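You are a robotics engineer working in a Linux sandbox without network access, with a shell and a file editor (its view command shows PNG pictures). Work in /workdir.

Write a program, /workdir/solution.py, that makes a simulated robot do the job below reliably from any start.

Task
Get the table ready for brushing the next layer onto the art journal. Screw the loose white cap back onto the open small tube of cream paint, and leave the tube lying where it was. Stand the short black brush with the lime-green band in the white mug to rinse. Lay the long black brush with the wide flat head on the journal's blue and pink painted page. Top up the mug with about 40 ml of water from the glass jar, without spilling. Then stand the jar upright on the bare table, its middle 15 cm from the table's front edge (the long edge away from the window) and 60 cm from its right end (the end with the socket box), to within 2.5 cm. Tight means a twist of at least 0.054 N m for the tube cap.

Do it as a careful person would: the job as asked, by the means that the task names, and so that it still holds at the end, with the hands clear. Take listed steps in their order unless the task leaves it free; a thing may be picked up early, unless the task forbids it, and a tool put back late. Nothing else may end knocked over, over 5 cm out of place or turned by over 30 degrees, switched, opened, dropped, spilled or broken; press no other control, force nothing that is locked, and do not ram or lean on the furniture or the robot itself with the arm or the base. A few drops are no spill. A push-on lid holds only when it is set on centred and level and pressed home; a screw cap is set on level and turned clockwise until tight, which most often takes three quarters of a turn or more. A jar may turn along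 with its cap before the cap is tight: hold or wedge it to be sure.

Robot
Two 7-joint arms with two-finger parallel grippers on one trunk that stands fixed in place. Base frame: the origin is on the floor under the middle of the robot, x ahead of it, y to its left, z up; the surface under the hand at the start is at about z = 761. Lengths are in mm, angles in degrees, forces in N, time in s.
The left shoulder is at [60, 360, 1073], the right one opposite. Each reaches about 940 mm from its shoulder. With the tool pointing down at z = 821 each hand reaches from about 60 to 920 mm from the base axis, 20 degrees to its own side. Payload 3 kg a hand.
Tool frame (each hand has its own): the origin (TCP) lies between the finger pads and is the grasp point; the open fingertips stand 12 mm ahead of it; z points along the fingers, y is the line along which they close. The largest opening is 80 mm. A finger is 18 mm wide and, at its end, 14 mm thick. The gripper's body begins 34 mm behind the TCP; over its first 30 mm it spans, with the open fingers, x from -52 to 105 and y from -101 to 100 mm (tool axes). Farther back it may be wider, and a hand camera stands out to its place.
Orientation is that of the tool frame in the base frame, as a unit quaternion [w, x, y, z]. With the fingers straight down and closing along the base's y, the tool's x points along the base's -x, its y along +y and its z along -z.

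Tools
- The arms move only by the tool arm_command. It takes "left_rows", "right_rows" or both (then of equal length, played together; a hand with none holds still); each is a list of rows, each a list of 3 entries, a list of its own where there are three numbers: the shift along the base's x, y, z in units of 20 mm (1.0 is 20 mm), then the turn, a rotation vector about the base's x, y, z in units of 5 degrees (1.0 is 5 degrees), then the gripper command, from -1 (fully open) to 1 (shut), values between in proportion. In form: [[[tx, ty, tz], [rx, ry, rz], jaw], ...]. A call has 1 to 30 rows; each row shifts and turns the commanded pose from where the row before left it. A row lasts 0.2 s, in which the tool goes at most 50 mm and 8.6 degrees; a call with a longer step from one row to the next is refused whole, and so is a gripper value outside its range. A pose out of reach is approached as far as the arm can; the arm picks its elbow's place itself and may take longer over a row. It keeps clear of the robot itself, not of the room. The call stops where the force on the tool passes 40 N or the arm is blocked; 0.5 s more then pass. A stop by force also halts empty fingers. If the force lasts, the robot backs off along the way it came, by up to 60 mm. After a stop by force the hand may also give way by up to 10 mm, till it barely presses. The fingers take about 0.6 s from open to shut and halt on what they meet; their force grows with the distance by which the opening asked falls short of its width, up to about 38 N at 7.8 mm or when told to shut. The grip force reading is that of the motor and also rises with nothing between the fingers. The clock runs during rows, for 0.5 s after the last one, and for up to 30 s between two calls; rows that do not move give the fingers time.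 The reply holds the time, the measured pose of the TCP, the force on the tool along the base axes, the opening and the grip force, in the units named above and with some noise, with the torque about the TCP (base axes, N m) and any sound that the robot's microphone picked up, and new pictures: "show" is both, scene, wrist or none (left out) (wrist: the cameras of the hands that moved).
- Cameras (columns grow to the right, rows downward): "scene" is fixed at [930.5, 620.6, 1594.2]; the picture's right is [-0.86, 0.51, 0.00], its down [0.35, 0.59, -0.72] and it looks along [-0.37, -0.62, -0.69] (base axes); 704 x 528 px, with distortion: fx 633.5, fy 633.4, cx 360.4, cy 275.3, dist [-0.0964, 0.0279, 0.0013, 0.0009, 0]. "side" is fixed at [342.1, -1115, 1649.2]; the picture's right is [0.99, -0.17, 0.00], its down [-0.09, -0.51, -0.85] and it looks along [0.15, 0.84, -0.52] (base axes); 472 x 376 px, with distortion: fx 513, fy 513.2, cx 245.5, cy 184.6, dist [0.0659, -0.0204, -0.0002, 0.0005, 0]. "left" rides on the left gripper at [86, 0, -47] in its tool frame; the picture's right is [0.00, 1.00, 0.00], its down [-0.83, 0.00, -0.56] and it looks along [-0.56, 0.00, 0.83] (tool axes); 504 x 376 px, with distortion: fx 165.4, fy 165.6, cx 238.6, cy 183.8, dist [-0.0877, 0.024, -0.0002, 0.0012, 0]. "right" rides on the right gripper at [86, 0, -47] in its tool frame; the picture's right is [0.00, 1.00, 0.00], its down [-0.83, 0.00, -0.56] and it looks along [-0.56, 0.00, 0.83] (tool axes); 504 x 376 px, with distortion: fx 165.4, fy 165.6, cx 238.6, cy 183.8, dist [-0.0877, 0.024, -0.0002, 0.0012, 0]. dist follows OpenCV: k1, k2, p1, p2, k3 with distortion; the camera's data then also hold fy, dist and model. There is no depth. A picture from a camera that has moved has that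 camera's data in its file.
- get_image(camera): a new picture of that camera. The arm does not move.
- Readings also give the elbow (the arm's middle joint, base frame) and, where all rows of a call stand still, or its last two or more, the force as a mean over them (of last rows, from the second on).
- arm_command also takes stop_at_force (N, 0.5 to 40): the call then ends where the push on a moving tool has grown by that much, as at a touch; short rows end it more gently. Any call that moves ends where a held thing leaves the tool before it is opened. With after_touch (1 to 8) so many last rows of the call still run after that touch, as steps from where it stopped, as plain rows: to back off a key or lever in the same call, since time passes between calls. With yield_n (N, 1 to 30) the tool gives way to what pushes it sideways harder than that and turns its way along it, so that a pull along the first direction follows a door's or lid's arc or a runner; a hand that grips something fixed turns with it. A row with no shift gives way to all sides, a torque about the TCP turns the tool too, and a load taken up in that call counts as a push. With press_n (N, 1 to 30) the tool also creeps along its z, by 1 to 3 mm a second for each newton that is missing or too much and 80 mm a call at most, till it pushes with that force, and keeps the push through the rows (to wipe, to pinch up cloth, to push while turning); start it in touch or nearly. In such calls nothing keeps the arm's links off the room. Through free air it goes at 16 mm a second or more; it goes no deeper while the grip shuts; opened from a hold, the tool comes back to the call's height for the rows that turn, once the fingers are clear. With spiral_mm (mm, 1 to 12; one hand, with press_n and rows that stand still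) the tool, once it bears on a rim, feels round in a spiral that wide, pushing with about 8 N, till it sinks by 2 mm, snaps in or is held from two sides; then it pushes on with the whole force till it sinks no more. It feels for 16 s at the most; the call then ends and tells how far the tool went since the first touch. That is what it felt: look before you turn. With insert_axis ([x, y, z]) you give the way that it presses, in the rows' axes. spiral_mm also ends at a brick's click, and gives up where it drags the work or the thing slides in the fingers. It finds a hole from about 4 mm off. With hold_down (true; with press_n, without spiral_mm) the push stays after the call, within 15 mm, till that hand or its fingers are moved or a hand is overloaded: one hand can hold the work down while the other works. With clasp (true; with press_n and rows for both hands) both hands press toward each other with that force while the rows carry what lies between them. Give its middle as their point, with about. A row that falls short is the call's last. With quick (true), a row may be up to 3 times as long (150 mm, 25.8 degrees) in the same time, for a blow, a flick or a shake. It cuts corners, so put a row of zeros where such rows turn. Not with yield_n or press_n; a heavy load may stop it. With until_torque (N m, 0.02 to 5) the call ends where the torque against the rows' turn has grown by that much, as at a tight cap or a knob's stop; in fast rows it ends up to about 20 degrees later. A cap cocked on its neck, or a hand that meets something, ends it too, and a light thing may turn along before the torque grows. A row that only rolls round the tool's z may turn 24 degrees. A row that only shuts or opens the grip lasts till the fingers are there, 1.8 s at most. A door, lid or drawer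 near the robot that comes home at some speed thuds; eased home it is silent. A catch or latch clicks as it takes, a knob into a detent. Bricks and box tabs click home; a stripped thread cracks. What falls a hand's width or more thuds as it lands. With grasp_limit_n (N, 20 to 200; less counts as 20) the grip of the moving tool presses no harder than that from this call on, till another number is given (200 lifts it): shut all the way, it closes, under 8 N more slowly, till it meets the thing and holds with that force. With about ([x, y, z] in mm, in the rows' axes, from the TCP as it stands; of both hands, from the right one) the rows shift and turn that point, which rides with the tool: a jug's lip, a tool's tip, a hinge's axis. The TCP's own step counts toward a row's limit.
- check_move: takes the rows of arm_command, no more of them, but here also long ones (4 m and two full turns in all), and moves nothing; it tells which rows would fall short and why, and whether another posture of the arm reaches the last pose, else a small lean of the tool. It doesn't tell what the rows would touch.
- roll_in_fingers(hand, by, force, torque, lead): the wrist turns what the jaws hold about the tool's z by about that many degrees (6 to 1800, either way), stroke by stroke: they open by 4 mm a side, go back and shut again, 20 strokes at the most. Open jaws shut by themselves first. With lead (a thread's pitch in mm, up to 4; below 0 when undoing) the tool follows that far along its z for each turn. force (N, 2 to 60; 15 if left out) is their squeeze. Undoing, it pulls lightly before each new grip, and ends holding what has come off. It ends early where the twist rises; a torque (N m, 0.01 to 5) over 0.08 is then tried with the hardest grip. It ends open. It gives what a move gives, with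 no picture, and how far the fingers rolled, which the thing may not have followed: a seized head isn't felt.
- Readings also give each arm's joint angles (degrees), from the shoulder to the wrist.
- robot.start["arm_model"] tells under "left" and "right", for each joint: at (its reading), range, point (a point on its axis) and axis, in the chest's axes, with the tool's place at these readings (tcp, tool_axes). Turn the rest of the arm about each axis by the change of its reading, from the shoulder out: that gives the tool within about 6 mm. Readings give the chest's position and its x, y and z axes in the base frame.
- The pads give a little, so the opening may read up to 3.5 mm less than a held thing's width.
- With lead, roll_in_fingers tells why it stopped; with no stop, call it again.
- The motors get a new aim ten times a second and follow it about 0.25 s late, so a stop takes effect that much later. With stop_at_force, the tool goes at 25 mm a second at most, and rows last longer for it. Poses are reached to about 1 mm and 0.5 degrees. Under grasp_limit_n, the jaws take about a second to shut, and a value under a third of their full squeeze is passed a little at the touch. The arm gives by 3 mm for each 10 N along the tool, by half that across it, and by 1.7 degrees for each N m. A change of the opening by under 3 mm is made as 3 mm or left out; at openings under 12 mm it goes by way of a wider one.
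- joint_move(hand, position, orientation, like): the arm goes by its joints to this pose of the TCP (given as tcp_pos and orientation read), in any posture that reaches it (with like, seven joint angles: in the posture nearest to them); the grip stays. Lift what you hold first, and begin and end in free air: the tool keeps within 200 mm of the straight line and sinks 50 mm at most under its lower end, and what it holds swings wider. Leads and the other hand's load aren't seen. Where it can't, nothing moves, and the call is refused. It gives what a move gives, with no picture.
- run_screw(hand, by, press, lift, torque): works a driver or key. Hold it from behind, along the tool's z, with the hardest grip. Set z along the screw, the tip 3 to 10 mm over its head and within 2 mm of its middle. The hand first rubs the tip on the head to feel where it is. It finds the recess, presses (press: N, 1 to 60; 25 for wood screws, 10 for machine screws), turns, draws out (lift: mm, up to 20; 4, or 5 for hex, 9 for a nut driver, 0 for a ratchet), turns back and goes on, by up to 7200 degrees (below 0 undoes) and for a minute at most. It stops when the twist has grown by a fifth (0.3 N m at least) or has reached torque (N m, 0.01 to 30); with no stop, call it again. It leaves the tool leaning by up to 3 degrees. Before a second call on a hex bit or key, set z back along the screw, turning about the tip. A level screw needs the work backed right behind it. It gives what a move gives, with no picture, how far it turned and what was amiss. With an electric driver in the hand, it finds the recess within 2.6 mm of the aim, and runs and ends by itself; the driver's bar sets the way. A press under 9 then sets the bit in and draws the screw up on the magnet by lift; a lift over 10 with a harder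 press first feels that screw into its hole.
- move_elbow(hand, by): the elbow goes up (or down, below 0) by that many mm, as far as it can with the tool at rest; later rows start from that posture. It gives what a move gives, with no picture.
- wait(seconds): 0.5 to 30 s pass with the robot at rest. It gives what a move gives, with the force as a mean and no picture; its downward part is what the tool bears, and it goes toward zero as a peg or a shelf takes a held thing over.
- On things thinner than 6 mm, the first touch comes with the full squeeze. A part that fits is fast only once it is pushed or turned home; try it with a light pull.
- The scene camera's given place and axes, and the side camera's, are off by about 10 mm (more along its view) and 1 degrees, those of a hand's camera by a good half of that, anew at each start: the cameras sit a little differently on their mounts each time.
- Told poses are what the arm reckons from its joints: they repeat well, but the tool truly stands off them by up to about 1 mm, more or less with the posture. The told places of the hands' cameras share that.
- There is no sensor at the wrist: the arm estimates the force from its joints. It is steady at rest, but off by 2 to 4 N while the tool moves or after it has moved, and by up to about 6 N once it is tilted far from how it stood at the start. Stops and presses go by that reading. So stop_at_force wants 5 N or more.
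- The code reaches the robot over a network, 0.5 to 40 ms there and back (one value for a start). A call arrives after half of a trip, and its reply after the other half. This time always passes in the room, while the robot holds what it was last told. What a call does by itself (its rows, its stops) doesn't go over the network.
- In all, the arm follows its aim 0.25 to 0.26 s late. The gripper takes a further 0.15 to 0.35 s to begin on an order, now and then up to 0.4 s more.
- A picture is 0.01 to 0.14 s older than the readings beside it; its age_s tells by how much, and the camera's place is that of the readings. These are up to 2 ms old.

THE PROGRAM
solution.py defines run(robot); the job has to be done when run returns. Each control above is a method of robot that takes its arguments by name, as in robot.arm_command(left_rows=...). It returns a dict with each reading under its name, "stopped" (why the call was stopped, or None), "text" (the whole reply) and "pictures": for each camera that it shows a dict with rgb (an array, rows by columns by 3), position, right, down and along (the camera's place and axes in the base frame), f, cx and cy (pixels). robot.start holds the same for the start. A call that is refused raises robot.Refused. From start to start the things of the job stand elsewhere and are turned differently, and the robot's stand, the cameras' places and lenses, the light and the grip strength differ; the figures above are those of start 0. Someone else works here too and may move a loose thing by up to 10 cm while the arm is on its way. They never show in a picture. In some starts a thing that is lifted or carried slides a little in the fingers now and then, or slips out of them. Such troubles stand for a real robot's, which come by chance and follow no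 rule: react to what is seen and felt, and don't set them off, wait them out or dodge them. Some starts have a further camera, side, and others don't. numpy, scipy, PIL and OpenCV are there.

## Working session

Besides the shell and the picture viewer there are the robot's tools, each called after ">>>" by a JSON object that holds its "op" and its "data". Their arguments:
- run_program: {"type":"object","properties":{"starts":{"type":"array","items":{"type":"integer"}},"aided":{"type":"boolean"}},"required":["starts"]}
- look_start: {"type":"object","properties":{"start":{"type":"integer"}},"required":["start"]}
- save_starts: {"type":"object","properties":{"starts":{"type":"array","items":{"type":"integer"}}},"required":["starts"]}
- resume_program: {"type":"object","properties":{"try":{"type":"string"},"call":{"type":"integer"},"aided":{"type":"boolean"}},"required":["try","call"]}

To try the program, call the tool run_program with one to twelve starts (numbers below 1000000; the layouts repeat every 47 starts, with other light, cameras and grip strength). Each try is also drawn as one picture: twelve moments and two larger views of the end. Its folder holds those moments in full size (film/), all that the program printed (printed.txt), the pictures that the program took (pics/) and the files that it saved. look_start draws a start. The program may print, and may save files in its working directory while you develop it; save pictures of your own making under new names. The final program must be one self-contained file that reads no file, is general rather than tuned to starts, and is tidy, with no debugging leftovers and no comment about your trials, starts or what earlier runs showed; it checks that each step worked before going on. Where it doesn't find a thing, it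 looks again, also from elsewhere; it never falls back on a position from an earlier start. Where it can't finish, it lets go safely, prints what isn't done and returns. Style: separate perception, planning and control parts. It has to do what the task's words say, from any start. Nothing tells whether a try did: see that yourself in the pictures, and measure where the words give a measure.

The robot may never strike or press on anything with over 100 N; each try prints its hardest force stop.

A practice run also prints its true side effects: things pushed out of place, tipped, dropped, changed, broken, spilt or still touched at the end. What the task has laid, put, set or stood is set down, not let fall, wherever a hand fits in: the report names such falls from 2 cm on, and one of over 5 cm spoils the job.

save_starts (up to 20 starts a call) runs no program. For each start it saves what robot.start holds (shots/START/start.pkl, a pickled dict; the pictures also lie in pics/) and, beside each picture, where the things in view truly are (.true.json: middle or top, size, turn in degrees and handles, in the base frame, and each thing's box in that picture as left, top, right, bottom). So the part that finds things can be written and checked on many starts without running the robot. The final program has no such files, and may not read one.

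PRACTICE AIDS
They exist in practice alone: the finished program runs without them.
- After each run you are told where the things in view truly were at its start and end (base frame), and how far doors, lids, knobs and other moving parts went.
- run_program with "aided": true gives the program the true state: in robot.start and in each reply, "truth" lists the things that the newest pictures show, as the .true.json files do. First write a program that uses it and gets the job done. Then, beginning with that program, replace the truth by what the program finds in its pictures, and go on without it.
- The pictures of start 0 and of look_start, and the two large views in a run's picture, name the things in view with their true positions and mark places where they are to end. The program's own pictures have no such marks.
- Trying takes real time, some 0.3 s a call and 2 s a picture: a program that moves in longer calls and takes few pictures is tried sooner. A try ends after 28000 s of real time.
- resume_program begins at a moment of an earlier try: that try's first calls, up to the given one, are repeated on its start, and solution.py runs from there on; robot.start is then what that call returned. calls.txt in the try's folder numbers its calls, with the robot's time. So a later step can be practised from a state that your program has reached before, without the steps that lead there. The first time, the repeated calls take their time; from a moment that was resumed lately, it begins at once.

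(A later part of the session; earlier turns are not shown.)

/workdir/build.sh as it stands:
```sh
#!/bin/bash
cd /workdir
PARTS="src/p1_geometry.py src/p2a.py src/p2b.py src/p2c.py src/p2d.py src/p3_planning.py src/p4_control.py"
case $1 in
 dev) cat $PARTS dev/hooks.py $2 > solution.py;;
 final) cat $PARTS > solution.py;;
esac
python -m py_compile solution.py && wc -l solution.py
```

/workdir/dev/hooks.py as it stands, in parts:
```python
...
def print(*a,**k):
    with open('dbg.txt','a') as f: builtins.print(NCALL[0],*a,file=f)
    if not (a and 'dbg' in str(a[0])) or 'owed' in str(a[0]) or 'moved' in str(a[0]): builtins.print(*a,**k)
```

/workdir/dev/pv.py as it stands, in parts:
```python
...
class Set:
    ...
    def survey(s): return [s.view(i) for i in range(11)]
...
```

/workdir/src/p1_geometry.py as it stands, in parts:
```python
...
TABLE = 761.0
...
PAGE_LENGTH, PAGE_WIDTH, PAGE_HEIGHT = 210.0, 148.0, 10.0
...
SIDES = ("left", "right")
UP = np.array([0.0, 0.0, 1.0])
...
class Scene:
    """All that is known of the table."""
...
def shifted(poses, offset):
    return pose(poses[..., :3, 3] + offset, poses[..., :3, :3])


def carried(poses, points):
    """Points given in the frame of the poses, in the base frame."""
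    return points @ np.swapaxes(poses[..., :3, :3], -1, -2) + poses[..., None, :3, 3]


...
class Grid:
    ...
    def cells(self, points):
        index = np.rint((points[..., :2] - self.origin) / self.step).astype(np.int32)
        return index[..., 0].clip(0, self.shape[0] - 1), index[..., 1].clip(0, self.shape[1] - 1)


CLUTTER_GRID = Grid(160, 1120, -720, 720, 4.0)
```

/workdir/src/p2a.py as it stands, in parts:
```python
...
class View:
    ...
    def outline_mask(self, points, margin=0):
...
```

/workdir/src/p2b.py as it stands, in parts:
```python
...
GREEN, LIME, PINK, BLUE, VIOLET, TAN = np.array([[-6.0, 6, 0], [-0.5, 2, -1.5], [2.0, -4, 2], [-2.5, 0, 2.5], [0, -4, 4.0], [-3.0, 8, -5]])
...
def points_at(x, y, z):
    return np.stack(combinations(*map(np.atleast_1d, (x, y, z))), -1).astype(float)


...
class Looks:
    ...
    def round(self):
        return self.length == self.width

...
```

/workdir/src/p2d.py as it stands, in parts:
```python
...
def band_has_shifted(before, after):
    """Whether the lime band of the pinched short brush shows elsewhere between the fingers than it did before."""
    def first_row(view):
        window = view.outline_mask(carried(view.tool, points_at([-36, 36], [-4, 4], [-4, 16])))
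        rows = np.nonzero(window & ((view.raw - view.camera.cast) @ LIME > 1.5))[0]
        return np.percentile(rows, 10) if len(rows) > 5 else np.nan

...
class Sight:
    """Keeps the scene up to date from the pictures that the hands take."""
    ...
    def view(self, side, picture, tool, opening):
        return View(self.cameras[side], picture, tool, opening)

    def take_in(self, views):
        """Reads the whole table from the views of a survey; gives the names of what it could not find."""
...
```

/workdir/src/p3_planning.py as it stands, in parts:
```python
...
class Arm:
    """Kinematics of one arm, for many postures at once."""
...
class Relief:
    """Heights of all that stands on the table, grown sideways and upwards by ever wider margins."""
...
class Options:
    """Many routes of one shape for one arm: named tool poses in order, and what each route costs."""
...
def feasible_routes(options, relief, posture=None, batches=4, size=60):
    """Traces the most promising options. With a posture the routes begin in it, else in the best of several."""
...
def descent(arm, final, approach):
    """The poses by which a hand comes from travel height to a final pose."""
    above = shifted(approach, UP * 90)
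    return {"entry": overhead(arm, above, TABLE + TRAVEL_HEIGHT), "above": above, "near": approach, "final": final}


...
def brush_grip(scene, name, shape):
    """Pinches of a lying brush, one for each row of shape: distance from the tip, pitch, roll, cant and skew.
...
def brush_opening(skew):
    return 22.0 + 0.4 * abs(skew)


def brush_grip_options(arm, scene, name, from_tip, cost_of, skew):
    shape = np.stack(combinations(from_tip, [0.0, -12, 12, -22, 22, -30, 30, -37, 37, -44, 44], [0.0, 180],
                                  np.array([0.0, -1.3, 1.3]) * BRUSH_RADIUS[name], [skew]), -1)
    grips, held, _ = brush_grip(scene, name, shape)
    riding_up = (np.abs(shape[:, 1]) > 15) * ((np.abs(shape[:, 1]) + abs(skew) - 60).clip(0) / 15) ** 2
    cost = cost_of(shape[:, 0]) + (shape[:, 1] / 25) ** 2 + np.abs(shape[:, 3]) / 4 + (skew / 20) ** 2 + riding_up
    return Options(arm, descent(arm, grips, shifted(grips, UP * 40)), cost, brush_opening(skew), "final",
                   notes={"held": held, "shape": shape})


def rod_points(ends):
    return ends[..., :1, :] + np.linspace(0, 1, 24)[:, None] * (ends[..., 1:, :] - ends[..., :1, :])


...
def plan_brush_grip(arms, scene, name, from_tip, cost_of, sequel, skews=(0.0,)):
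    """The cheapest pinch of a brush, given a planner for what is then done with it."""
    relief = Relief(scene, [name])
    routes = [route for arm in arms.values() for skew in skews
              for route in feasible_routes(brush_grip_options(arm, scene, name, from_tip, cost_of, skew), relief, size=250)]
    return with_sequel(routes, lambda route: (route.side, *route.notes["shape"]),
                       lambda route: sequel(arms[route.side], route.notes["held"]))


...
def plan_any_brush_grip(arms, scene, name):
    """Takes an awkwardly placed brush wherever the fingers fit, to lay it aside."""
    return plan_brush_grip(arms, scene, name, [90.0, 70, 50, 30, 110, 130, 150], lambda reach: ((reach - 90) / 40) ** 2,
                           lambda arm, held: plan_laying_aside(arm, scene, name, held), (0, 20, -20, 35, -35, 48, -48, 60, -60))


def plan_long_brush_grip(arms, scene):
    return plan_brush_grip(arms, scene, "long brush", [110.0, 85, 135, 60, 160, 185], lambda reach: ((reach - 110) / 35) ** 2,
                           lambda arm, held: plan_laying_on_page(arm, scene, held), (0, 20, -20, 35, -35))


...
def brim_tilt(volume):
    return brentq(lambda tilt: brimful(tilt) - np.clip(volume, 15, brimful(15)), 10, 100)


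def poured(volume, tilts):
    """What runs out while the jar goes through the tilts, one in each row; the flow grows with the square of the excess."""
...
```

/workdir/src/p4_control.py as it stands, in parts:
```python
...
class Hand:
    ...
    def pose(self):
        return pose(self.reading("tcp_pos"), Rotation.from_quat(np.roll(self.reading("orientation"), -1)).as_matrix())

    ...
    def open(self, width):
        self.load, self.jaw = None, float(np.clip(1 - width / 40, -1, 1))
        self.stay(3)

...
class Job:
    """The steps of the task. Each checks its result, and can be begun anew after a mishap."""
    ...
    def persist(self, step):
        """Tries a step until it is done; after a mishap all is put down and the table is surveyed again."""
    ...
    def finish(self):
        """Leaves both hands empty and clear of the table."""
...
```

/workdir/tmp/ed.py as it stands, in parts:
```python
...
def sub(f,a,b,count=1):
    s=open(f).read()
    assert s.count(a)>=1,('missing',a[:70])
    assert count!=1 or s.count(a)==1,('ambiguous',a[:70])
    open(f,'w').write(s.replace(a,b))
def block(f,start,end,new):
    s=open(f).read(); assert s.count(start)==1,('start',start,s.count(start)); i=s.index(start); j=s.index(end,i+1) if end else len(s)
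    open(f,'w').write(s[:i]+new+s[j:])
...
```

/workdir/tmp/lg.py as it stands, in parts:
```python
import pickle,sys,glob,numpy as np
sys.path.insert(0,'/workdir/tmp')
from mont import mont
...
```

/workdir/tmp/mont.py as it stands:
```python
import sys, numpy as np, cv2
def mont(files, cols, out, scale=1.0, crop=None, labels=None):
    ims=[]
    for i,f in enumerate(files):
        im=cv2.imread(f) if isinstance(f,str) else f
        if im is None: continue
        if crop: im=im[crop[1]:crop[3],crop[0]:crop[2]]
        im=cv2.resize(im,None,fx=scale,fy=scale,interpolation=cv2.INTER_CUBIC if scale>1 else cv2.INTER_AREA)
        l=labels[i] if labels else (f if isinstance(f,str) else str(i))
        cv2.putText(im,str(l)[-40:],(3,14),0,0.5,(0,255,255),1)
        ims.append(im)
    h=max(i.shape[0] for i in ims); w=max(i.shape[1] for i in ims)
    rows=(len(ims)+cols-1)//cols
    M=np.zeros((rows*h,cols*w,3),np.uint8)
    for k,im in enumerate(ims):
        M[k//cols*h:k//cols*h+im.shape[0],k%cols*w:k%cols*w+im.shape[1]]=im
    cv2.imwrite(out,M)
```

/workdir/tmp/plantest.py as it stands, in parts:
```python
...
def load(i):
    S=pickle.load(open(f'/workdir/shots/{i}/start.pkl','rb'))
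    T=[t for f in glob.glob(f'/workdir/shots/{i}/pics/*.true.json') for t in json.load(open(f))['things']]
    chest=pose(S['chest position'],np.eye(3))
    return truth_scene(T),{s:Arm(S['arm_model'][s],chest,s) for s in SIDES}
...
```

```bash
cd /workdir; cat tmp/ed.py; python - <<'E'
import sys; sys.path.insert(0,'/workdir/tmp')
from ed import *
sub(P,'''def brush_grip_options(arm, scene, name, from_tip, cost_of, skew):
''','''def shove_by_turning(relief, grips, held, skew):
    """How far a brush may push something aside as a skewed pinch turns it."""
    rod = carried(grips, rod_points(held))
    travel = np.linalg.norm(rod - grips[:, None, :3, 3], axis=-1) * abs(np.radians(skew))
    return (travel * (relief.grown[1][relief.GRID.cells(rod)] > TABLE + 2 * PAGE_HEIGHT)).max(1)


def brush_grip_options(arm, scene, relief, name, from_tip, cost_of, skew):
''')
sub(P,'''    return Options(arm, descent(arm, grips, shifted(grips, UP * 40)), cost, brush_opening(skew), "final",
''','''    cost += shove_by_turning(relief, grips, held, skew) / 8
    return Options(arm, descent(arm, grips, shifted(grips, UP * 40)), cost, brush_opening(skew), "final",
''')
sub(P,'''              for route in feasible_routes(brush_grip_options(arm, scene, name, from_tip, cost_of, skew), relief, size=250)]''',
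'''              for route in feasible_routes(brush_grip_options(arm, scene, relief, name, from_tip, cost_of, skew), relief, size=250)]''')
E
grep -n "PAGE_HEIGHT" src/p1_geometry.py; grep -n "def carried" -A5 src/p1_geometry.py; sed -n 1,200p tmp/lg.py | head -40
```

```text
import sys
def sub(f,a,b,count=1):
    s=open(f).read()
    assert s.count(a)>=1,('missing',a[:70])
    assert count!=1 or s.count(a)==1,('ambiguous',a[:70])
    open(f,'w').write(s.replace(a,b))
def block(f,start,end,new):
    s=open(f).read(); assert s.count(start)==1,('start',start,s.count(start)); i=s.index(start); j=s.index(end,i+1) if end else len(s)
    open(f,'w').write(s[:i]+new+s[j:])
G,V,P,C=['/workdir/src/'+n for n in('p1_geometry.py','p2_perception.py','p3_planning.py','p4_control.py')]
34:PAGE_LENGTH, PAGE_WIDTH, PAGE_HEIGHT = 210.0, 148.0, 10.0
124:def carried(poses, points):
125-    """Points given in the frame of the poses, in the base frame."""
126-    return points @ np.swapaxes(poses[..., :3, :3], -1, -2) + poses[..., None, :3, 3]
127-
128-
129-def difference(a, b):
import pickle,sys,glob,numpy as np
sys.path.insert(0,'/workdir/tmp')
from mont import mont
def rundir(n):
    n=str(n).split('_'); return glob.glob(f'/workdir/runs/{int(n[0]):03d}_'+(f'start{n[1]}' if len(n)>1 else '*'))[0]
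def looks(n): return pickle.load(open(rundir(n)+'/looks.pkl','rb'))
def calls(n): return pickle.load(open(rundir(n)+'/log.pkl','rb'))
def log(n,a=0,b=9999,side='left',thing=None):
    for c,name,k,r in calls(n):
        if a<=c<=b and name not in('get_image','wait'):
            t=[(x['centre'],x['yaw'],x['tilt']) for x in r.get('truth') or [] if thing and thing in x['name'] and 'tilt' in x and 'bristles' not in x['name']]
            print(c,name[:5],r.get('t'),r.get(side+'_tcp_pos'),'w',r.get(side+'_grip_width'),r.get(side+'_grip_force'),'F',r.get(side+'_ft_force'),(r.get('stopped') or '')[:30],*t)
def track(n,thing):
    o=None
    for c,name,k,r in calls(n):
        for x in r.get('truth') or []:
            if x['name']==thing:
                s=(x['centre'],x['yaw'],x['tilt'])
                if s!=o: print(c,name[:5],r.get('t'),*s)
                o=s
def index(n):
    print(' '.join(f"{i}:{l['call']}{l['side'][0]}-{l['where'][-1][:9]}" for i,l in enumerate(looks(n))))
def sheet(n,sel,cols=3,scale=1,crop=None,out='/workdir/tmp/m1.png'):
    L=looks(n); L=[L[i] for i in sel] if not callable(sel) else [l for l in L if sel(l)]
    mont([np.ascontiguousarray(l['pic']['rgb'][:,:,::-1]) for l in L],cols,out,scale,crop,[f"{l['call']} {l['side'][0]} {l['where'][-1]}" for l in L])
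from scipy.spatial.transform import Rotation as Rot
def inhand(n,side,thing,a=0,b=9999):
    for c,name,k,r in calls(n):
        if a<=c<=b and name not in('get_image',):
            for x in r.get('truth') or []:
                if x['name']==thing:
                    R=Rot.from_quat(np.roll(r[side+'_orientation'],-1)).as_matrix(); p=np.array(r[side+'_tcp_pos'])
                    print(c,name[:5],r['t'],p,'in hand',(R.T@(np.array(x['centre'])-p)).round(1),'tilt',x['tilt'],'yaw',x['yaw'],'w',r[side+'_grip_width'],'F',r[side+'_ft_force'],'T',r[side+'_wrist_torque'])
```

```bash
cd /workdir; cat > tmp/t64.py <<'E'
import sys; sys.path.insert(0,'/workdir/dev')
from pv import *
import pv
for r in sys.argv[1:]:
    S=Set(r)
    st=pickle.load(open(glob.glob('/workdir/shots/*/start.pkl')[0],'rb'))
    sh=f"/workdir/shots/{r.split('_')[1]}/start.pkl"
    if os.path.exists(sh): st=pickle.load(open(sh,'rb'))
    chest = pose(st["chest position"], np.transpose(st["chest axes"]))
    arms={s:Arm(st['arm_model'][s],chest,s) for s in SIDES}
    sc=Scene(); si=Sight(sc); si.cameras=S.cams; sc.clutter=np.zeros(CLUTTER_GRID.shape,np.float32)
    si.take_in(S.survey())
    keep=pv.shove_by_turning
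    for name in ('short brush','long brush'):
        if name=='long brush': del sc.things['short brush']
        o=[]
        for f in (lambda *a:0, keep):
            pv.shove_by_turning=f
            rt=plan_any_brush_grip(arms,sc,name) if name=='short brush' else plan_long_brush_grip(arms,sc)
            if rt is None: o.append(None); continue
            g,h,_=brush_grip(sc,name,rt.notes['shape'][None])
            o.append((rt.side,rt.notes['shape'].tolist(),round(rt.cost,1),keep(Relief(sc,[name]),g,h,rt.notes['shape'][4]).round()[0]))
        print('>>',r,name,o[0],'' if o[0]==o[1] else o[1],flush=True)
E
(python tmp/t64.py 33_30 32_18 32_24 | grep '>>' &  python tmp/t64.py 32_25 31_16 32_11 32_20 | grep '>>'; wait)
```

```text
>> 33_30 short brush ('left', [50.0, -37.0, 0.0, -4.55, 60.0], np.float64(19.5), np.float64(0.0)) 
>> 33_30 long brush ('left', [135.0, 0.0, 0.0, 0.0, 20.0], np.float64(1.5), np.float64(47.0)) ('left', [135.0, 12.0, 0.0, 0.0, 0.0], np.float64(1.5), np.float64(0.0))
>> 32_18 short brush ('right', [90.0, 0.0, 0.0, 0.0, 0.0], np.float64(0.6), np.float64(0.0)) 
>> 32_18 long brush ('right', [85.0, 0.0, 0.0, 0.0, 20.0], np.float64(1.5), np.float64(0.0)) 
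>> 32_24 short brush ('left', [90.0, 0.0, 0.0, 0.0, 0.0], np.float64(0.0), np.float64(0.0)) 
>> 32_24 long brush ('right', [60.0, -12.0, 0.0, 0.0, 0.0], np.float64(4.6), np.float64(0.0)) 
>> 32_25 short brush ('left', [90.0, 0.0, 0.0, 0.0, 0.0], np.float64(0.0), np.float64(0.0)) 
>> 32_25 long brush ('right', [135.0, 22.0, 180.0, 0.0, -20.0], np.float64(2.4), np.float64(0.0)) 
>> 31_16 short brush ('left', [90.0, -37.0, 0.0, 4.55, -48.0], np.float64(11.9), np.float64(0.0)) 
>> 31_16 long brush ('right', [110.0, -12.0, 0.0, 0.0, 0.0], np.float64(1.1), np.float64(0.0)) 
>> 32_11 short brush ('right', [90.0, -12.0, 0.0, 4.55, 20.0], np.float64(4.0), np.float64(0.0)) 
>> 32_11 long brush ('right', [110.0, 0.0, 0.0, 0.0, 0.0], np.float64(0.0), np.float64(0.0)) 
>> 32_20 short brush ('right', [30.0, -12.0, 0.0, 0.0, 20.0], np.float64(4.3), np.float64(0.0)) 
>> 32_20 long brush ('right', [110.0, 0.0, 0.0, 0.0, 0.0], np.float64(0.0), np.float64(0.0)) 
```

```bash
cd /workdir; python - <<'E'
import sys; sys.path.insert(0,'/workdir/tmp')
from ed import *
block('/workdir/src/p2d.py','    def first_row(view):','def find_held_jar','''    def band_row(view):
        window = view.outline_mask(carried(view.tool, points_at([-36, 36], [-4, 4], [-4, 16])))
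        lime = window * ((view.raw - view.camera.cast) @ LIME)
        rows = np.nonzero(lime > max(0.7, lime.max() / 2))[0]
        return rows.mean() if len(rows) > 5 else np.nan

    return abs(np.nan_to_num(band_row(after)) - band_row(before)) > 4


''')
E
cat > tmp/t61.py <<'E'
import sys; sys.path.insert(0,'/workdir/dev')
from pv import *
def band_row(view):
        window = view.outline_mask(carried(view.tool, points_at([-36, 36], [-4, 4], [-4, 16])))
        lime = window * ((view.raw - view.camera.cast) @ LIME)
        rows = np.nonzero(lime > max(0.7, lime.max() / 2))[0]
        return rows.mean() if len(rows) > 5 else np.nan
for r in sys.argv[1:]:
    S=Set(r)
    A=[i for i,l in enumerate(S.L) if l['where'][-1]=='fetch_brush' and 'stand_short_brush' in l['where'] and l['width']<15]
    B=[i for i,l in enumerate(S.L) if l['where'][-1]=='stand_short_brush' and l['width']<15]
    print(r,[(round(band_row(S.view(b))-band_row(S.view(max(x for x in A if x<b))),1).item(), bool(band_has_shifted(S.view(max(x for x in A if x<b)),S.view(b)))) for b in B])
E
python tmp/t61.py 33_{28,29,30,31,32,33,53,54,55,56,66,68}; cat tmp/exp_spill.py; cat tmp/t48.py; sed -n '/^def jar_volume/,$p' src/p3_planning.py
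```

```text
33_28 [(1.4, False)]
33_29 [(1.7, False)]
33_30 [(0.7, False)]
33_31 [(0.6, False), (-0.5, False), (-0.4, False), (-0.4, False), (-0.3, False), (-1.2, False), (-0.2, False), (-0.2, False), (-0.3, False), (-0.7, False), (-0.7, False), (1.0, False)]
33_32 [(1.9, False)]
33_33 [(3.0, False)]
33_53 [(3.1, False)]
33_54 [(-0.4, False)]
33_55 [(0.8, False)]
33_56 [(5.5, True), (-0.2, False)]
33_66 [(0.5, False)]
33_68 [(0.9, False)]
_tj=tipped_jar; _pour=Job.tip_jar
def pour2(self,hand,route,mug,tilts):
    global tipped_jar
    sh=hand.arm.shoulder; m=self.scene.things['mug'].point(0.)
    off=-heading(route.notes["direction"])*85+UP*15
    d=lambda p:np.linalg.norm((p-sh)[:2]); off=off-unit((m-sh)*[1,1,0])*max(0,d(m+off)-d(m))
    tipped_jar=lambda *a,**k: shifted(_tj(*a,**k),off)
    try: _pour(self,hand,route,mug,tilts)
    finally: tipped_jar=_tj
Job.tip_jar=pour2
POUR_TOLERANCE=25
import builtins
def print(*a,**k):
    if a and 'found' in str(a[0]) and 'dbg' in str(a[0]): return
    builtins.print(*a,**k)
def _run(robot):
    global ATTEMPTS
    ATTEMPTS=3
    job=Job(robot); job.persist(job.pour_and_set_jar)
import sys; sys.path.insert(0,'/workdir/dev')
from pv import *
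import re
rows=[]
for d in sorted(glob.glob('/workdir/runs/03[012]_start*')):
    r=os.path.basename(d); r=str(int(r[:3]))+'_'+r.split('start')[1]
    txt=open(d+'/dbg.txt').read()
    m=re.search(r'(\d+) +dbg pour (\w+) (\S+) (.*)',txt)
    if not m: continue
    c0=int(m.group(1)); side=m.group(2)
    ow=[(int(a),float(b),float(v)) for a,b,v in re.findall(r'(\d+) +dbg owed (\S+) (\S+)',txt)]
    before=[o for o in ow if o[0]<c0][-1]; after=[o for o in ow if o[0]>c0][0]
    L={c:(n,k,rr) for c,n,k,rr in calls(r)}
    look=L[c0][2]; wait=L[c0-1][2]; n,k,pr=L[c0+2]
    nrows=len(k[side+'_rows']); dt=pr['t']-wait['t']
    T=[t for t in (look.get('truth') or wait.get('truth') or []) if t['name']=='water jar']
    tl=pouring_tilts(before[2],40)
    R=Rotation.from_quat(np.roll(wait[side+'_orientation'],-1)).as_matrix()
    spin=np.array([x[1] for x in k[side+'_rows']])*5
    ax=unit(spin[0]); 
    rows.append((r,before[2]-after[2]))
    print(f"{r:6s} {side:5s} v {before[2]:.0f} out {before[2]-after[2]:.0f} rows {nrows} dt {dt:.2f} plan {tl[0]:.1f} true {T[0].get('tilt') if T else None} d {T[0].get('tilt')-tl[0] if T else 0:.1f} axis.z {abs(ax@R[:,2]):.2f} w {wait[side+'_grip_width']} F {wait[side+'_grip_force']} tq {np.round(wait[side+'_wrist_torque'],2)} {m.group(4)}")
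def jar_volume(tilt, surface):
    """What the tilted jar holds below a level surface, given by its height over the middle of the base."""
    z = np.linspace(JAR_BORE[0][0], JAR_HEIGHT, 250)
    radius, tilt = np.interp(z, *np.transpose(JAR_BORE)), np.radians(max(tilt, 0.01))
    cut = ((z * np.cos(tilt) - surface) / np.sin(tilt) / radius).clip(-1, 1)
    return float((radius ** 2 * (np.arccos(cut) - cut * np.sqrt(1 - cut ** 2))).mean() * (z[-1] - z[0]) / 1000)


def brimful(tilt):
    """What the jar holds at this tilt with the water just at the lip."""
    return jar_volume(tilt, JAR_HEIGHT * np.cos(np.radians(tilt)) - JAR_BORE[-1][1] * np.sin(np.radians(tilt)))


def brim_tilt(volume):
    return brentq(lambda tilt: brimful(tilt) - np.clip(volume, 15, brimful(15)), 10, 100)


def poured(volume, tilts):
    """What runs out while the jar goes through the tilts, one in each row; the flow grows with the square of the excess."""
    left = volume
    for tilt in tilts:
        excess = max(0.0, left - brimful(tilt) - WEIR_HOLDS_BACK)
        left -= excess - excess / (1 + WEIR_RATE * excess)
    return volume - left


def tilt_shortfall(volume, tilts, amount):
    """By how much the jar, giving way between the pads, has tipped less than the hand if only this amount ran out."""
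    lags = np.arange(0, 5.01, 0.1)
    return next((lag for lag in lags if poured(volume, tilts - lag) <= amount), lags[-1])


def pouring_tilts(volume, amount):
    """The tilt to start from, then one for each row of a brisk pour; a slow trickle would run down the glass."""
    rising, brim = np.array([-10, -4.5, 2.5]), brim_tilt(volume)
    envelope = np.r_[rising, [10.5] * int(amount / 6 + 1.5), rising[::-1]]
    peaks = np.arange(3, 10.6, 0.1)
    return min((brim + envelope.clip(None, peak) for peak in peaks), key=lambda tilts: abs(poured(volume, tilts) - amount))
```

```bash
cd /workdir; cat > tmp/exp_topup.py <<'E'
_pt=pouring_tilts; NP=[0]
def pouring_tilts(volume, amount):
    NP[0]+=1
    t=_pt(volume, 28 if amount>39 else amount)
    builtins.print('ask',round(amount,1),'model',round(poured(volume,t),1),(t-brim_tilt(volume)).round(1))
    return t
POUR_TOLERANCE,LEAST_POUR=6.0,12.0
def _run(robot):
    global ATTEMPTS
    ATTEMPTS=4
    job=Job(robot); job.persist(job.pour_and_set_jar); job.finish()
E
./build.sh dev tmp/exp_topup.py
```

```text
2271 solution.py
```

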